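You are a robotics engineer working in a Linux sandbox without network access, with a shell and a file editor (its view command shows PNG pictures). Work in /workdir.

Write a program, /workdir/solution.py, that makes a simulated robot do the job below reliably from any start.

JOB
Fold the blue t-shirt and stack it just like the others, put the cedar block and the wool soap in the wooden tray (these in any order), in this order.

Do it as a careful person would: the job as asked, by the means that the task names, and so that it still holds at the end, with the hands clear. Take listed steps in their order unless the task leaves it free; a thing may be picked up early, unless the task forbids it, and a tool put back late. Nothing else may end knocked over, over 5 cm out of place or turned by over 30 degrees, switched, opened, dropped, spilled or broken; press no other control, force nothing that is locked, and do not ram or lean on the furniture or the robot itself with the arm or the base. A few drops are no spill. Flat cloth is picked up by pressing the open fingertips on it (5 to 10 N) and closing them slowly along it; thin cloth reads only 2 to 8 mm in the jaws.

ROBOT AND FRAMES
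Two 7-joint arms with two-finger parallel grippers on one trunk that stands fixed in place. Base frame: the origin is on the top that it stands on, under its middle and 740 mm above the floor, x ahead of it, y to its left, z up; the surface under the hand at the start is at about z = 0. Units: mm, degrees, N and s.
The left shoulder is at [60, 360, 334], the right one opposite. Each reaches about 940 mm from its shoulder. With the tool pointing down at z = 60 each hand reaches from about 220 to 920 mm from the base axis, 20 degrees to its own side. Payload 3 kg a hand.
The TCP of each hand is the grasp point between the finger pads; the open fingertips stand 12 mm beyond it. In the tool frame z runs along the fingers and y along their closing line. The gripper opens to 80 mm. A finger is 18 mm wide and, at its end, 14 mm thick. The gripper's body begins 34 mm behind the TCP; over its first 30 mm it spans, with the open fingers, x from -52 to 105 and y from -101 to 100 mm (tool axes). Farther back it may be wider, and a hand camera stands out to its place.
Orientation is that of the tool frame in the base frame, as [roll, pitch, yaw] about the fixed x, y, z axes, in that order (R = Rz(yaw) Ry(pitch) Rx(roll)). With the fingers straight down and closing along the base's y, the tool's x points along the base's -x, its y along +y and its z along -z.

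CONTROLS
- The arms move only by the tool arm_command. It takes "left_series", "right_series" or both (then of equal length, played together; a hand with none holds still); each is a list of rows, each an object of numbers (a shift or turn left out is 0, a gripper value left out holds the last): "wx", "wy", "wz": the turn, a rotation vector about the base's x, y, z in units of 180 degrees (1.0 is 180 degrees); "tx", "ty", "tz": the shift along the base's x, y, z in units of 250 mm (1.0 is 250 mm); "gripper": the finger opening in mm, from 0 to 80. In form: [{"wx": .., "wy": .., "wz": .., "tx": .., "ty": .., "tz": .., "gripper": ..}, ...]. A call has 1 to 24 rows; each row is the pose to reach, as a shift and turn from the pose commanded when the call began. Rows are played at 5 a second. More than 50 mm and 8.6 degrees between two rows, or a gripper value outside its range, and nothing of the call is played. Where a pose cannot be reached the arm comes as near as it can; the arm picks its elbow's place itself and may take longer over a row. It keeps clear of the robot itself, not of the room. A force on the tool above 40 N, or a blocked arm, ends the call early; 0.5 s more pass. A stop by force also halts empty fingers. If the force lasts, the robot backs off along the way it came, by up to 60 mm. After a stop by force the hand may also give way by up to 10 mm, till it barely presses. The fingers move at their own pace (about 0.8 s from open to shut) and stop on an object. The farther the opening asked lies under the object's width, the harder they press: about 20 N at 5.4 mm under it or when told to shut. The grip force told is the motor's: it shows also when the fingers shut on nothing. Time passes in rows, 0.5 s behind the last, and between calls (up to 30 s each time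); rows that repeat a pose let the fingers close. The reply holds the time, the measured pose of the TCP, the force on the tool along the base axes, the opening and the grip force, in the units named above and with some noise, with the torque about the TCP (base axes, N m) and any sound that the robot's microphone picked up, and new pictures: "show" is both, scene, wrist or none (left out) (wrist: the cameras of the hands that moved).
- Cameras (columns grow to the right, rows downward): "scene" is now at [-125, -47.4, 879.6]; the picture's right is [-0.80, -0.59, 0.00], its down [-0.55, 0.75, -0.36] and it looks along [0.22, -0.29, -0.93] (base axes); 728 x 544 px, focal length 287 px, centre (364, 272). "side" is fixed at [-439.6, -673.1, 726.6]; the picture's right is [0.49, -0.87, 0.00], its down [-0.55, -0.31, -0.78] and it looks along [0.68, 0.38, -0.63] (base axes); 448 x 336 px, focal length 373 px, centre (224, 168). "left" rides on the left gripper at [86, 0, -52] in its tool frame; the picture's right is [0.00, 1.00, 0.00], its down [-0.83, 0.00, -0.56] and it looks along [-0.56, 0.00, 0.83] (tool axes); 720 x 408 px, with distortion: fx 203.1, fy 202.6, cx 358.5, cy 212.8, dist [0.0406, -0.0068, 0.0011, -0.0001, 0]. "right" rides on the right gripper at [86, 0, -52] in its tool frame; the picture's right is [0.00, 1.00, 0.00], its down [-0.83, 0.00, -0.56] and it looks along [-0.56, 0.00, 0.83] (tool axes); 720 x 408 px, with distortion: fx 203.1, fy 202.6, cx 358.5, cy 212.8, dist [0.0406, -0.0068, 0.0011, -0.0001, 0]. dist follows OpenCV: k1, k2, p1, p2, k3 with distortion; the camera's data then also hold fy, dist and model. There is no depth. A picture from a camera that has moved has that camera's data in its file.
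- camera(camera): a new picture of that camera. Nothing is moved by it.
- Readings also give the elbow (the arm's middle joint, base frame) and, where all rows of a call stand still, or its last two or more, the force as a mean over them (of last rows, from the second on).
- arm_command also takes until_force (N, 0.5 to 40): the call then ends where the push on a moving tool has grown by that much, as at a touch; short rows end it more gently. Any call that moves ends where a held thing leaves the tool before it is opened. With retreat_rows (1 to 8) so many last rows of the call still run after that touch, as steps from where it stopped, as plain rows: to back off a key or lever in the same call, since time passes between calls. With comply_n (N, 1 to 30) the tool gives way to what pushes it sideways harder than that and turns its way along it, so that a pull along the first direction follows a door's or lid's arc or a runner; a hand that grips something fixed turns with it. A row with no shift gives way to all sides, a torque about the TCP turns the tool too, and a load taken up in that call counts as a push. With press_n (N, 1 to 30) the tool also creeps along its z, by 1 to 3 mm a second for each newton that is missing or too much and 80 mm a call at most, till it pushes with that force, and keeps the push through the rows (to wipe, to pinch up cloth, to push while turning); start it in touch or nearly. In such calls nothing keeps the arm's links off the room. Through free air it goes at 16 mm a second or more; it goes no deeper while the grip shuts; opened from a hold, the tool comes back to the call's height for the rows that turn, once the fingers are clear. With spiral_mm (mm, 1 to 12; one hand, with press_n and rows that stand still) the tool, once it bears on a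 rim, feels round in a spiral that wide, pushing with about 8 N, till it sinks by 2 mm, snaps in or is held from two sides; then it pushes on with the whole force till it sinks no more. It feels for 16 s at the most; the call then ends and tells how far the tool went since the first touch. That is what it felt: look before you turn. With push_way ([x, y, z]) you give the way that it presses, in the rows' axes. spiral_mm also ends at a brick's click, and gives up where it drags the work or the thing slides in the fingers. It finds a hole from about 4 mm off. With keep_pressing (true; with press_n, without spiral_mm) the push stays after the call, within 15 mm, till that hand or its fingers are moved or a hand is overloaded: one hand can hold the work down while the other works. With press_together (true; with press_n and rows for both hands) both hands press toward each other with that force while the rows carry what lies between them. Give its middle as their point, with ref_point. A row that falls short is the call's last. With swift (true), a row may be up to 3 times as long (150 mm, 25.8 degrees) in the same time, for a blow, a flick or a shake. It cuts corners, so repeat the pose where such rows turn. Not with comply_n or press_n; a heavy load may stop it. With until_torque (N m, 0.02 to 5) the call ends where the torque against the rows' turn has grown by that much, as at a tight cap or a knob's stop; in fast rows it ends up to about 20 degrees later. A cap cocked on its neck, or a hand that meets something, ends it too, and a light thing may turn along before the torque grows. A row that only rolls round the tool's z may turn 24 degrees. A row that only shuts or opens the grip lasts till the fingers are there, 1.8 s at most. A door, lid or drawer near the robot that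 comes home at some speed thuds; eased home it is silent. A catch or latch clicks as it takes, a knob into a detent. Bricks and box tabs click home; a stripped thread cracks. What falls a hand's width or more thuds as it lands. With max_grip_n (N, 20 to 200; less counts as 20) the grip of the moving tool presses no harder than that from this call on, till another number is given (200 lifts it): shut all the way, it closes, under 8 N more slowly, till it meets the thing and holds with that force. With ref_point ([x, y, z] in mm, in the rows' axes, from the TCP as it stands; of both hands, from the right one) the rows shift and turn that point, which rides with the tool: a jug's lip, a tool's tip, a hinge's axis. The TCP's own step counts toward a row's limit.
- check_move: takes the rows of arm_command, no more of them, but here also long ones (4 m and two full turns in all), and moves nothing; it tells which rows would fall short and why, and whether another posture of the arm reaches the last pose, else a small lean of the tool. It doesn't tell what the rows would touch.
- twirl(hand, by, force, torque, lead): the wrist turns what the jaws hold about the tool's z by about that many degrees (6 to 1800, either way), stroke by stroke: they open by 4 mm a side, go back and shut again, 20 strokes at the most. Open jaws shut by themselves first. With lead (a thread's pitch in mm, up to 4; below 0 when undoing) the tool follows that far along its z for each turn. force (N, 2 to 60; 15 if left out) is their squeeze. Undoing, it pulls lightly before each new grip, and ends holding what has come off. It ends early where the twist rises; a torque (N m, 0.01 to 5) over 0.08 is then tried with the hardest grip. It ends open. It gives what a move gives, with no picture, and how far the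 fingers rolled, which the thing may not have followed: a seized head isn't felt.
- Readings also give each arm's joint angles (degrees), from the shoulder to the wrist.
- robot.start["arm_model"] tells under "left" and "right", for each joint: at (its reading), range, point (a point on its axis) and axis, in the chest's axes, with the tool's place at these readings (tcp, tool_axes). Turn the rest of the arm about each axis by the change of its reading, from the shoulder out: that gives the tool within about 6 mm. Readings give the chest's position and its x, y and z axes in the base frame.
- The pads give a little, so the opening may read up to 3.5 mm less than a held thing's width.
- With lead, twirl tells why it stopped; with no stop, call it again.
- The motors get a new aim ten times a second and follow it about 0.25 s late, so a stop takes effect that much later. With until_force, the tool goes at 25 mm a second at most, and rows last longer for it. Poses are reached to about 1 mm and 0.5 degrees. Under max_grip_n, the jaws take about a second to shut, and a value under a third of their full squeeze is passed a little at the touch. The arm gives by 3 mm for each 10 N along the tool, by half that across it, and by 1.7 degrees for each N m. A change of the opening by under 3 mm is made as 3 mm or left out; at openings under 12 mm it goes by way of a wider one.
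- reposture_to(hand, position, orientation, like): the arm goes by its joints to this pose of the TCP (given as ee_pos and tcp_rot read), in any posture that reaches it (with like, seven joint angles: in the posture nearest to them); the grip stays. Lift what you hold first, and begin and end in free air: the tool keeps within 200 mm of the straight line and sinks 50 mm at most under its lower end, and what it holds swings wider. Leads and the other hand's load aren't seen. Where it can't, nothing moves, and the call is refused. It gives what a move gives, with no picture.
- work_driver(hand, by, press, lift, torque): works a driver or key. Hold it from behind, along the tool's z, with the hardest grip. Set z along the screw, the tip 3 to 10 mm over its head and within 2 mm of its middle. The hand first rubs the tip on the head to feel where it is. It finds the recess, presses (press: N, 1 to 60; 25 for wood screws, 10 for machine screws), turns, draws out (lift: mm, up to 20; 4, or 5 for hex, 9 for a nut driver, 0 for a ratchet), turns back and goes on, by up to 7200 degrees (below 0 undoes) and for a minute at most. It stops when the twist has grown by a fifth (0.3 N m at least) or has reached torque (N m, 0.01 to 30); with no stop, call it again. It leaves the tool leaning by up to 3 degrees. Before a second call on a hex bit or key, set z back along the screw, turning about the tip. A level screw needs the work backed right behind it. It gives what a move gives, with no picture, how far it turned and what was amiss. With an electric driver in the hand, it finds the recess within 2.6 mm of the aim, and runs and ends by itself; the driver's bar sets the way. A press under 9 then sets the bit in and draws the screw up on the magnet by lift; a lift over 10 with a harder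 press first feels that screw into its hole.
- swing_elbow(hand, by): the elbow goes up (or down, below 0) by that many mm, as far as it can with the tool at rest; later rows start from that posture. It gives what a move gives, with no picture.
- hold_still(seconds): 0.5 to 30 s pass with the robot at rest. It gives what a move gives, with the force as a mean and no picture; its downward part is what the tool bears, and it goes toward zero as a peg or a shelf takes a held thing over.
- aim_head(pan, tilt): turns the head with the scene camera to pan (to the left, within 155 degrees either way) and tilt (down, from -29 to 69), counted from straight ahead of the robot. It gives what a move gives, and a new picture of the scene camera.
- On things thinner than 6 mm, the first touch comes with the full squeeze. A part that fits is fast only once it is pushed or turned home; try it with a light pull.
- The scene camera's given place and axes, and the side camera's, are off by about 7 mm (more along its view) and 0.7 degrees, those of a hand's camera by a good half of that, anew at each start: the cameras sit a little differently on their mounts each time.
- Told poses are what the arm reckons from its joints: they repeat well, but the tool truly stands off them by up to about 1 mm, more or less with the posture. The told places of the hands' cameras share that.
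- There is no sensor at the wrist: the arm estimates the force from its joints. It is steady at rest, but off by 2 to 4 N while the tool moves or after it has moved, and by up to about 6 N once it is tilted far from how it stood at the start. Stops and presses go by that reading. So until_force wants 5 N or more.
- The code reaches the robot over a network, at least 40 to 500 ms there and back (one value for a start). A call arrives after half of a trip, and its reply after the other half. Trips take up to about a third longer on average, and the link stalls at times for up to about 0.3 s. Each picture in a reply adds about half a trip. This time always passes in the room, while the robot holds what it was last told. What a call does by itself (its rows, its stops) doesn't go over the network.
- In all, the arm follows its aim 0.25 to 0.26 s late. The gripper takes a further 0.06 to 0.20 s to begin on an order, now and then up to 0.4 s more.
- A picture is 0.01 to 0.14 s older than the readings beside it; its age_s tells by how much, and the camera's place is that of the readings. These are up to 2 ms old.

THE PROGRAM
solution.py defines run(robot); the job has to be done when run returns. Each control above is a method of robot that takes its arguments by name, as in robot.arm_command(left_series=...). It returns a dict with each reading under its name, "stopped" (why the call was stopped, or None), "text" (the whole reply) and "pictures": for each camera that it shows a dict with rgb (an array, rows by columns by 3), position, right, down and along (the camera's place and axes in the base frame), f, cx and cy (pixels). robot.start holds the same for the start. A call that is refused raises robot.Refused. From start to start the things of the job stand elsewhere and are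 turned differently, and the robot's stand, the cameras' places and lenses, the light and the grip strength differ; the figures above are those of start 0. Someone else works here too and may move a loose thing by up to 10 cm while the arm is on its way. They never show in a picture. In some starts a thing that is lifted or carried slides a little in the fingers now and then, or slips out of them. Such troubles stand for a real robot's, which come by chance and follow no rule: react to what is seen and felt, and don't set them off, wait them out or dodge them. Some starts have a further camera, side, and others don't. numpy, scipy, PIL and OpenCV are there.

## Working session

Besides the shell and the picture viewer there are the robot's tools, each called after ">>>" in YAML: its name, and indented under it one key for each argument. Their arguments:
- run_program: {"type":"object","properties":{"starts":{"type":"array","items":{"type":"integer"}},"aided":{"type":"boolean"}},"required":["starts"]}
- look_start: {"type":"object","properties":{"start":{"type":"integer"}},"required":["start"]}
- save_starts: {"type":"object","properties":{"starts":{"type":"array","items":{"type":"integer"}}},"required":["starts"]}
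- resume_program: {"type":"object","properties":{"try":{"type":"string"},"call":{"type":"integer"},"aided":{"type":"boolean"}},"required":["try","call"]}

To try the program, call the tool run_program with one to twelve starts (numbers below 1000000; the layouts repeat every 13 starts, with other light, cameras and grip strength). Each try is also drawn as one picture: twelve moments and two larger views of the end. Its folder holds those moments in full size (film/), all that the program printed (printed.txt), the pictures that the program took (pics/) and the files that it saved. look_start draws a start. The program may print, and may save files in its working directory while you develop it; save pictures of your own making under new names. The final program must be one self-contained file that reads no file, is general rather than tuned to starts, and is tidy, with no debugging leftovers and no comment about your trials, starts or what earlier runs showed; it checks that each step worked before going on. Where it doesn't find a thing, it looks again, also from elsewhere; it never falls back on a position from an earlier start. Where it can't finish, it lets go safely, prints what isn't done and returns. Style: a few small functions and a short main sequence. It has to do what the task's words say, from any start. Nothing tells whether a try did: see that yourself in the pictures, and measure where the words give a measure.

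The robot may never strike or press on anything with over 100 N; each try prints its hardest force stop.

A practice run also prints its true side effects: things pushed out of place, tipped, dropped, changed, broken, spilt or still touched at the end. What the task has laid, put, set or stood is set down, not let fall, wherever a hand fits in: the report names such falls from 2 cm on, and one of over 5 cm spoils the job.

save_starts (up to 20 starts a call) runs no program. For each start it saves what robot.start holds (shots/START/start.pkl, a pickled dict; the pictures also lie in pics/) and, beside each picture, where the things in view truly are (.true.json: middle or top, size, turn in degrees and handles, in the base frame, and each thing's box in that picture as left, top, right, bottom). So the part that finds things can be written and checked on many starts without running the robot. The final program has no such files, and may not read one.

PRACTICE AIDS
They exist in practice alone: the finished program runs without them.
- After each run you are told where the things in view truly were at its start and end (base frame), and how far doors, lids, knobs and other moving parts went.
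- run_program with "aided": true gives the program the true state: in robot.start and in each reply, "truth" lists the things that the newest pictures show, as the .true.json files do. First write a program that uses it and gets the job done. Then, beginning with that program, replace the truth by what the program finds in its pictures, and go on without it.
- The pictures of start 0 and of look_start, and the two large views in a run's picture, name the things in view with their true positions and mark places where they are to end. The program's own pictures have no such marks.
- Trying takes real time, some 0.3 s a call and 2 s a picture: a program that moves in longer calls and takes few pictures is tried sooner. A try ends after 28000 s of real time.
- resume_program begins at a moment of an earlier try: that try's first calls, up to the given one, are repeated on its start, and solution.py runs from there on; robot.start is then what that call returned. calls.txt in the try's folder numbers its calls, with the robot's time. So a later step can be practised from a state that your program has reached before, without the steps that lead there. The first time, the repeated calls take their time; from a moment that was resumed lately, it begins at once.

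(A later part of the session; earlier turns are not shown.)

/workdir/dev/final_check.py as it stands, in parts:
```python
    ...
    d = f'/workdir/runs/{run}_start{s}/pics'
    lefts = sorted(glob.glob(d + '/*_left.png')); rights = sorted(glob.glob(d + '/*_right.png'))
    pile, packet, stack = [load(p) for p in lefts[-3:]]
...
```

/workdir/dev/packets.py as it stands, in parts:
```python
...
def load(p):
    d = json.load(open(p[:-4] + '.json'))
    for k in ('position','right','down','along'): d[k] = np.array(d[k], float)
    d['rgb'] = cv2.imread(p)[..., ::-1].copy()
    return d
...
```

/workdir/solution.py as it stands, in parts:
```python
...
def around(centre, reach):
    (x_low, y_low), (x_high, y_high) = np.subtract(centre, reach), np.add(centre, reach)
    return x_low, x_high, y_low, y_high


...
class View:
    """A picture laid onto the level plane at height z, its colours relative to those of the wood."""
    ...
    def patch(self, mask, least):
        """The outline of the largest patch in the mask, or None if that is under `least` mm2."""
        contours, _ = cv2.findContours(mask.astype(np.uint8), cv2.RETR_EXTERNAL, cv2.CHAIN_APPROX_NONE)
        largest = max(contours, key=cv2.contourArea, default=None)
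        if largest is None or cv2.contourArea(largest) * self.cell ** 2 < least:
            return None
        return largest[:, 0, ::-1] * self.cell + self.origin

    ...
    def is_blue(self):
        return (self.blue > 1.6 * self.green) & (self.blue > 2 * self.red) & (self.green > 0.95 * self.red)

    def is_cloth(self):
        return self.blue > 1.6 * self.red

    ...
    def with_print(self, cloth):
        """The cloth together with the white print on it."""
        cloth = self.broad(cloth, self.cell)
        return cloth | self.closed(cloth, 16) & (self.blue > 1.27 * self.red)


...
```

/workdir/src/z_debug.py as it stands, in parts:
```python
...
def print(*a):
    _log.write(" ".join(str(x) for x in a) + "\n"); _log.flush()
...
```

```bash
cd /workdir && sed -i "s#lefts = sorted(glob.glob(d + '/\*_left.png')); rights = sorted(glob.glob(d + '/\*_right.png'))#num = lambda p: int(p.split('/')[-1].split('_')[0]); lefts = sorted(glob.glob(d + '/*_left.png'), key=num); rights = sorted(glob.glob(d + '/*_right.png'), key=num)#" dev/final_check.py && python3 dev/final_check.py 052 136 137
```

```text
(no output)
```

View /workdir/dev/final_check.png

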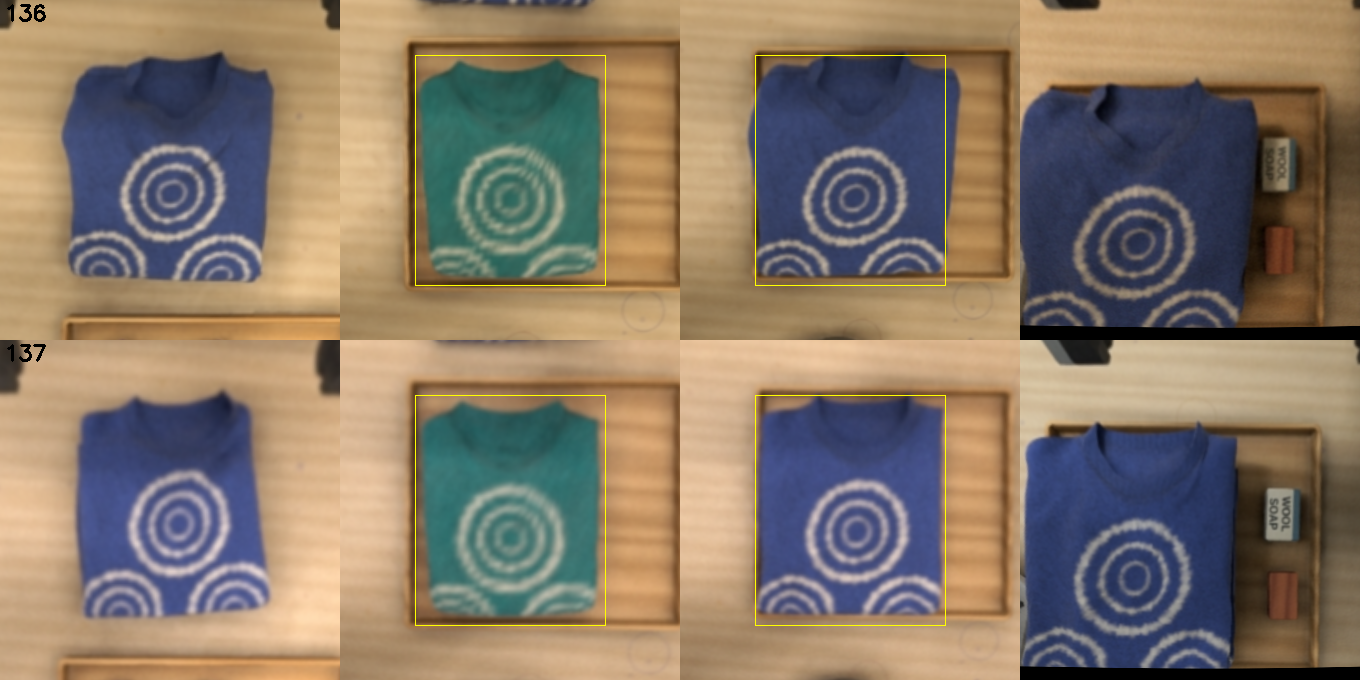

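```bash
cd /workdir && cmp solution.py dev/final_v4.py && echo same_as_v4 && python3 -m py_compile solution.py && echo compiles && wc -l solution.py && grep -nE "open\(|pickle|truth|imread|imwrite|np\.load|np\.save" solution.py | head; ls -d */ | head -30
```

```text
same_as_v4
compiles
1024 solution.py
__pycache__/
dev/
pics/
runs/
shots/
src/
start0/
```

```bash
cd /workdir && ls runs | tail -8; for d in $(ls -d runs/* | tail -3); do echo "== $d"; ls $d | head -20; done; ls dev | head -100
```

```text
050_start130
050_start131
051_start126
051_start128
051_start130
051_start131
052_start136
052_start137
== runs/051_start131
calls.txt
film
film.png
log.txt
look01.pkl
look02.pkl
look03.pkl
look04.pkl
look05.pkl
look06.pkl
look07.pkl
look08.pkl
look09.pkl
look10.pkl
look11.pkl
look12.pkl
look13.pkl
pics
printed.txt
solution.py
== runs/052_start136
calls.txt
film
film.png
pics
printed.txt
solution.py
== runs/052_start137
calls.txt
film
film.png
pics
printed.txt
solution.py
base.py
big.py
build.sh
e1.py
e2.py
ed.py
errs.sh
ev.py
exp_hem.png
exp_sleeve.png
exp_view.py
fails.png
fc1.png
fc2.png
final_check.png
final_check.py
final_v1.py
final_v2.py
final_v3.py
final_v4.py
fit.py
geo.py
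hem.png
hemspots.py
k2.py
k3.py
k4.py
k5.py
kin.py
looks.py
mont.py
packets.png
packets.py
ringw.py
s2a.png
s2b.png
seq.py
seq102.png
seq108.png
seq117.png
seq120.png
seq2.png
seq2.py
sh.py
snaps.png
snaps.py
soapfp.py
stages.py
t1.py
t10.py
t11.py
t12.py
t13.py
t2.py
t3.py
t4.py
t5.py
t6.py
t7.py
t8.py
t9.py
thick.py
tv.py
why.py
```

```bash
cd /workdir && find runs -path '*136*' -maxdepth 3 | grep -v '/pics/' | head -40; ls shots | head -40
```

```text
runs/015_start23/film/11_136s.png
runs/048_start131/film/09_1362s.png
runs/020_start59/film/05_136s.png
runs/052_start136
runs/052_start136/film
runs/052_start136/film/10_505s.png
runs/052_start136/film/02_49s.png
runs/052_start136/film/00_0s.png
runs/052_start136/film/09_405s.png
runs/052_start136/film/07_228s.png
runs/052_start136/film/03_86s.png
runs/052_start136/film/08_288s.png
runs/052_start136/film/06_182s.png
runs/052_start136/film/04_113s.png
runs/052_start136/film/01_25s.png
runs/052_start136/film/05_145s.png
runs/052_start136/film/11_619s.png
runs/052_start136/calls.txt
runs/052_start136/solution.py
runs/052_start136/printed.txt
runs/052_start136/pics
runs/052_start136/film.png
runs/021_start61/film/05_136s.png
runs/019_start57/film/05_136s.png
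0
1
10
11
12
13
14
15
16
17
18
19
2
3
4
5
6
7
8
9
```

```bash
cd /workdir && cat runs/052_start136/printed.txt | tail -60; echo ----; cat dev/final_check.py; echo ----; ls runs/052_start136/pics | tail -30; ls runs/052_start136/film
```

```text
----
"""usage: final_check.py RUN S1 S2 ... : top-down views of packet, pile, stack and last strip look"""
import sys, glob, json, os, re
import numpy as np, cv2
sys.path.insert(0, '/workdir')
import importlib.util
spec = importlib.util.spec_from_file_location('sol', '/workdir/runs/040_start104/solution.py'); S = importlib.util.module_from_spec(spec); spec.loader.exec_module(S)
def load(p):
    d = json.load(open(p[:-4] + '.json'))
    for k in ('position','right','down','along'): d[k] = np.array(d[k], float)
    d['rgb'] = cv2.imread(p)[..., ::-1].copy()
    return d
def top(pic, c, z, r=170, cell=1.0):
    xy, rgb = S.sample(pic, S.around(c, r), z, cell)
    im = np.clip(rgb, 0, 255).astype(np.uint8)[::-1, ::-1, ::-1].copy()
    return im
run = sys.argv[1]
rows = []
for s in sys.argv[2:]:
    d = f'/workdir/runs/{run}_start{s}/pics'
    num = lambda p: int(p.split('/')[-1].split('_')[0]); lefts = sorted(glob.glob(d + '/*_left.png'), key=num); rights = sorted(glob.glob(d + '/*_right.png'), key=num)
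    pile, packet, stack = [load(p) for p in lefts[-3:]]
    last = load(rights[-1])
    def centre(pic, z):
        v = S.View(pic, z, S.around(pic['position'][:2] + (20, 0), 260), 2.0)
        o = v.patch(v.with_print(v.is_cloth()), 8000)
        return (o.min(0) + o.max(0)) / 2
    tiles = []
    cpk = S.Shirt(*(lambda v: (v, v.patch(v.with_print(v.is_blue()), 8000)))(S.View(packet, 20))).centre
    tiles.append(top(packet, cpk, 20))
    cp = pile['position'][:2] + (0, 0)
    v = S.View(pile, 40, S.around((280, -20), 190), 1.5)
    o = v.patch(v.with_print(v.is_cloth() & ~v.is_blue()), 8000)
    cp = (o.min(0) + o.max(0)) / 2; half = (o.max(0) - o.min(0)) / 2
    t1, t2 = top(pile, cp, 40), top(stack, cp, 68)
    for t in (t1, t2):
        cv2.rectangle(t, (170 - 95, 170 - 115), (170 + 95, 170 + 115), (0, 255, 255), 1)
    tiles += [t1, t2]
    tiles.append(top(last, last['position'][:2] + (40, 40), 40))
    row = np.hstack([cv2.resize(t, (340, 340)) for t in tiles])
    cv2.putText(row, s, (4, 20), 0, 0.7, (0, 0, 0), 2)
    rows.append(row)
cv2.imwrite('/workdir/dev/final_check.png', np.vstack(rows))
----
248_left.json
248_left.png
252_right.json
252_right.png
267_right.json
267_right.png
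272_right.json
272_right.png
274_right.json
274_right.png
278_right.json
278_right.png
280_right.json
280_right.png
294_right.json
294_right.png
296_right.json
296_right.png
301_right.json
301_right.png
303_right.json
303_right.png
307_right.json
307_right.png
309_right.json
309_right.png
323_right.json
323_right.png
325_right.json
325_right.png
00_0s.png
01_25s.png
02_49s.png
03_86s.png
04_113s.png
05_145s.png
06_182s.png
07_228s.png
08_288s.png
09_405s.png
10_505s.png
11_619s.png
```

View /workdir/dev/final_check.png

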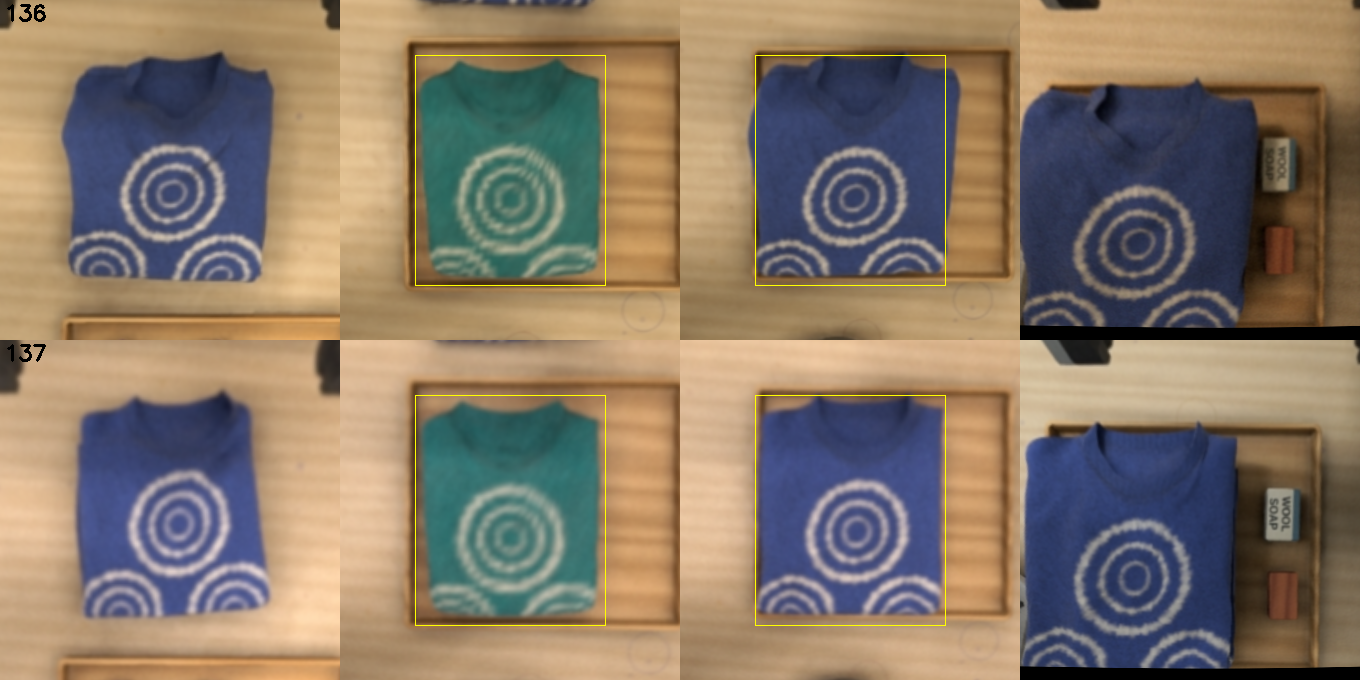

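```bash
cd /workdir && ls shots/6 shots/6/pics; python3 - <<'E'
import json,glob
for f in glob.glob('/workdir/shots/6/pics/*scene*.true.json'):
    print(f); print(json.dumps(json.load(open(f)))[:3000])
E
```

```text
shots/6:
pics
start.pkl

shots/6/pics:
000_left.json
000_left.png
000_left.true.json
000_right.json
000_right.png
000_right.true.json
000_scene.json
000_scene.png
000_scene.true.json
000_side.json
000_side.png
000_side.true.json
/workdir/shots/6/pics/000_scene.true.json
{"time_s": 0.0, "things": [{"name": "blue tie-dyed t-shirt", "centre": [172.0, -134.0, 32.0], "corners": [[74.0, -90.0, 2.0], [243.0, -234.0, 4.0], [273.0, -185.0, 4.0], [124.0, -17.0, 8.0]], "top_z": 111.0, "own_corners": [[251.0, -129.0, 1.0], [179.0, -139.0, 1.0], [123.0, -36.0, 1.0], [227.0, -211.0, 1.0]], "lies_open": 0.21, "neck": [88.0, -112.0, 5.0], "box": [299, 288, 364, 369]}, {"name": "cedar block", "centre": [302.0, -465.0, 10.0], "size": [50.0, 30.0, 20.0], "yaw": -86.0, "tilt": 0, "foot_top_z": [0.0, 20.0], "box": [385, 225, 400, 237]}, {"name": "market tray", "top": [117.0, -648.0, 6.0], "size": [288.0, 258.0], "yaw": -90.0}, {"name": "wool soap", "centre": [366.0, -440.0, 10.0], "size": [56.0, 36.0, 20.0], "yaw": -105.0, "tilt": 0, "foot_top_z": [0.0, 20.0], "box": [366, 217, 385, 233]}, {"name": "folded teal t-shirt", "centre": [113.0, -612.0, 37.0], "size": [189.0, 229.0, 21.0], "yaw": -89.0, "tilt": 0, "foot_top_z": [27.0, 48.0]}, {"name": "folded purple t-shirt", "centre": [121.0, -611.0, 16.0], "size": [189.0, 229.0, 21.0], "yaw": -90.0, "tilt": 0, "foot_top_z": [4.0, 28.0], "box": [469, 281, 483, 287]}, {"name": "wooden tray", "centre": [117.0, -648.0, 11.0], "size": [300.0, 270.0, 22.0], "yaw": -90.0, "tilt": 0, "foot_top_z": [0.0, 22.0], "box": [441, 216, 497, 301]}]}
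```

```bash
cd /workdir && cat > dev/measure_last.py <<'E'
import sys, glob, json
import numpy as np, cv2
import importlib.util
spec = importlib.util.spec_from_file_location('sol', '/workdir/runs/040_start104/solution.py'); S = importlib.util.module_from_spec(spec); spec.loader.exec_module(S)
def load(p):
    d = json.load(open(p[:-4] + '.json'))
    for k in ('position','right','down','along'): d[k] = np.array(d[k], float)
    d['rgb'] = cv2.imread(p)[..., ::-1].copy()
    return d
def ext(o):
    o=np.asarray(o,np.float32)
    (cx,cy),(w,h),a=cv2.minAreaRect(o)
    return sorted([round(w),round(h)]), np.round(o.min(0)), np.round(o.max(0))
for run,s in [('048',k) for k in range(128,136)]+[('052',136),('052',137)]:
    d=f'/workdir/runs/{run}_start{s}/pics'
    num=lambda p:int(p.split('/')[-1].split('_')[0])
    L=sorted(glob.glob(d+'/*_left.png'),key=num)
    pile,packet,stack=[load(p) for p in L[-3:]]
    tr=json.load(open(f'/workdir/shots/{s%13}/pics/000_scene.true.json'))['things']
    f=[t for t in tr if t['name'].startswith('folded')]
    topz=max(t['foot_top_z'][1] for t in f) if f else 48
    print(s,'true pile',[t['size'] for t in f][:1],'top',topz)
    try:
        v=S.View(pile,topz-8,S.around((280,-20),190),1.0)
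        o=v.patch(v.with_print(v.is_cloth()&~v.is_blue()),8000); print('   pile seen ',*ext(o))
        c=(o.min(0)+o.max(0))/2
        for z in (topz+10,topz+20):
            v=S.View(stack,z,S.around(c,170),1.0)
            o2=v.patch(v.with_print(v.is_blue()),8000); print('   stack z',z,*ext(o2))
        for z in (10,20):
            v=S.View(packet,z); o3=v.patch(v.with_print(v.is_blue()),8000); print('   packet z',z,ext(o3)[0])
    except Exception as e: print('   err',repr(e))
E
python3 dev/measure_last.py
```

```text
128 true pile [] top 48
   pile seen  [180, 216] [134. -98.] [351.  82.]
   stack z 58 [204, 224] [ 134. -110.] [358.  94.]
   stack z 68 [198, 218] [ 138. -107.] [356.  91.]
   packet z 10 [204, 224]
   packet z 20 [198, 220]
129 true pile [[189.0, 229.0, 21.0]] top 48.0
   pile seen  [186, 222] [119. -93.] [342.  93.]
   stack z 58.0 [196, 238] [112. -98.] [350.  99.]
   stack z 68.0 [190, 230] [116. -95.] [346.  96.]
   packet z 10 [191, 237]
   packet z 20 [186, 231]
130 true pile [[189.0, 229.0, 21.0]] top 48.0
   pile seen  [177, 212] [ 148. -102.] [361.  75.]
   stack z 58.0 [198, 215] [ 150. -114.] [364.  84.]
   stack z 68.0 [192, 209] [ 152. -112.] [362.  80.]
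   packet z 10 [195, 217]
   packet z 20 [190, 211]
131 true pile [[189.0, 229.0, 21.0]] top 48.0
   pile seen  [182, 218] [ 126. -100.] [345.  83.]
   stack z 58.0 [206, 220] [ 128. -110.] [348.  96.]
   stack z 68.0 [200, 214] [ 132. -108.] [346.  92.]
   packet z 10 [211, 219]
   packet z 20 [204, 214]
132 true pile [] top 48
   pile seen  [180, 216] [127. -88.] [344.  93.]
   stack z 58 [198, 219] [124. -98.] [346. 100.]
   stack z 68 [193, 213] [128. -94.] [342.  98.]
   packet z 10 [198, 220]
   packet z 20 [191, 215]
133 true pile [[189.0, 229.0, 21.0]] top 48.0
   pile seen  [182, 218] [139. -82.] [358. 100.]
   stack z 58.0 [192, 223] [136. -88.] [360. 104.]
   stack z 68.0 [187, 217] [140. -86.] [356. 102.]
   packet z 10 [194, 226]
   packet z 20 [189, 218]
134 true pile [[189.0, 229.0, 21.0]] top 48.0
   pile seen  [181, 219] [137. -98.] [357.  84.]
   stack z 58.0 [197, 221] [ 134. -108.] [355.  89.]
   stack z 68.0 [191, 214] [ 138. -105.] [352.  86.]
   packet z 10 [194, 226]
   packet z 20 [189, 219]
135 true pile [[189.0, 229.0, 21.0]] top 48.0
   pile seen  [182, 219] [132. -96.] [352.  87.]
   stack z 58.0 [200, 229] [ 132. -106.] [359.  96.]
   stack z 68.0 [197, 220] [ 136. -104.] [356.  94.]
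   packet z 10 [197, 224]
   packet z 20 [192, 218]
136 true pile [[189.0, 229.0, 21.0]] top 48.0
   pile seen  [179, 214] [ 150. -106.] [365.  73.]
   stack z 58.0 [215, 223] [ 148. -128.] [374.  86.]
   stack z 68.0 [209, 217] [ 152. -124.] [372.  82.]
   packet z 10 [211, 228]
   packet z 20 [204, 220]
137 true pile [[189.0, 229.0, 21.0]] top 48.0
   pile seen  [176, 212] [147. -92.] [359.  84.]
   stack z 58.0 [185, 219] [147. -97.] [366.  88.]
   stack z 68.0 [179, 213] [150. -94.] [363.  85.]
   packet z 10 [185, 220]
   packet z 20 [180, 213]
```

```bash
cd /workdir && for d in runs/048_start* runs/051_* runs/052_*; do echo "$d sim=$(ls $d/film | sort | tail -1) calls=$(wc -l < $d/calls.txt) sol=$(stat -c %y $d/solution.py | cut -c12-19) first=$(stat -c %y $d/pics/$(ls -tr $d/pics | head -1) | cut -c12-19) end=$(stat -c %y $d/film.png | cut -c12-19)"; done; stat -c '%y %n' solution.py dev/final_v4.py dev/final_v3.py; ls runs | grep -E 'start1(3[89]|4[0-9])'
```

```text
runs/048_start124 sim=11_2580s.png calls=1158 sol=07:38:35 first=00:00:00 end=00:00:00
runs/048_start125 sim=11_1413s.png calls=618 sol=07:38:36 first=00:00:00 end=00:00:00
runs/048_start126 sim=11_620s.png calls=288 sol=07:38:27 first=00:00:00 end=00:00:00
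runs/048_start127 sim=11_949s.png calls=400 sol=07:38:24 first=00:00:00 end=00:00:00
runs/048_start128 sim=11_644s.png calls=299 sol=07:38:34 first=00:00:00 end=00:00:00
runs/048_start129 sim=11_2849s.png calls=1203 sol=07:38:30 first=00:00:00 end=00:00:00
runs/048_start130 sim=11_1135s.png calls=513 sol=07:37:36 first=00:00:00 end=00:00:00
runs/048_start131 sim=11_2045s.png calls=950 sol=07:37:41 first=00:00:00 end=00:00:00
runs/048_start132 sim=11_619s.png calls=281 sol=07:37:36 first=00:00:00 end=00:00:00
runs/048_start133 sim=11_609s.png calls=294 sol=07:37:43 first=00:00:00 end=00:00:00
runs/048_start134 sim=11_1899s.png calls=843 sol=07:37:38 first=00:00:00 end=00:00:00
runs/048_start135 sim=11_656s.png calls=299 sol=07:37:42 first=00:00:00 end=00:00:00
runs/051_start126 sim=11_122s.png calls=62 sol=09:55:54 first=00:00:00 end=00:00:00
runs/051_start128 sim=11_122s.png calls=62 sol=09:55:51 first=00:00:00 end=00:00:00
runs/051_start130 sim=11_121s.png calls=62 sol=09:55:53 first=00:00:00 end=00:00:00
runs/051_start131 sim=11_138s.png calls=74 sol=09:55:52 first=00:00:00 end=00:00:00
runs/052_start136 sim=11_619s.png calls=281 sol=10:00:16 first=00:00:00 end=00:00:00
runs/052_start137 sim=11_1887s.png calls=800 sol=10:00:17 first=00:00:00 end=00:00:00
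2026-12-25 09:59:40.140262803 +0000 solution.py
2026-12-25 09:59:40.145138611 +0000 dev/final_v4.py
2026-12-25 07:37:04.619081358 +0000 dev/final_v3.py
```

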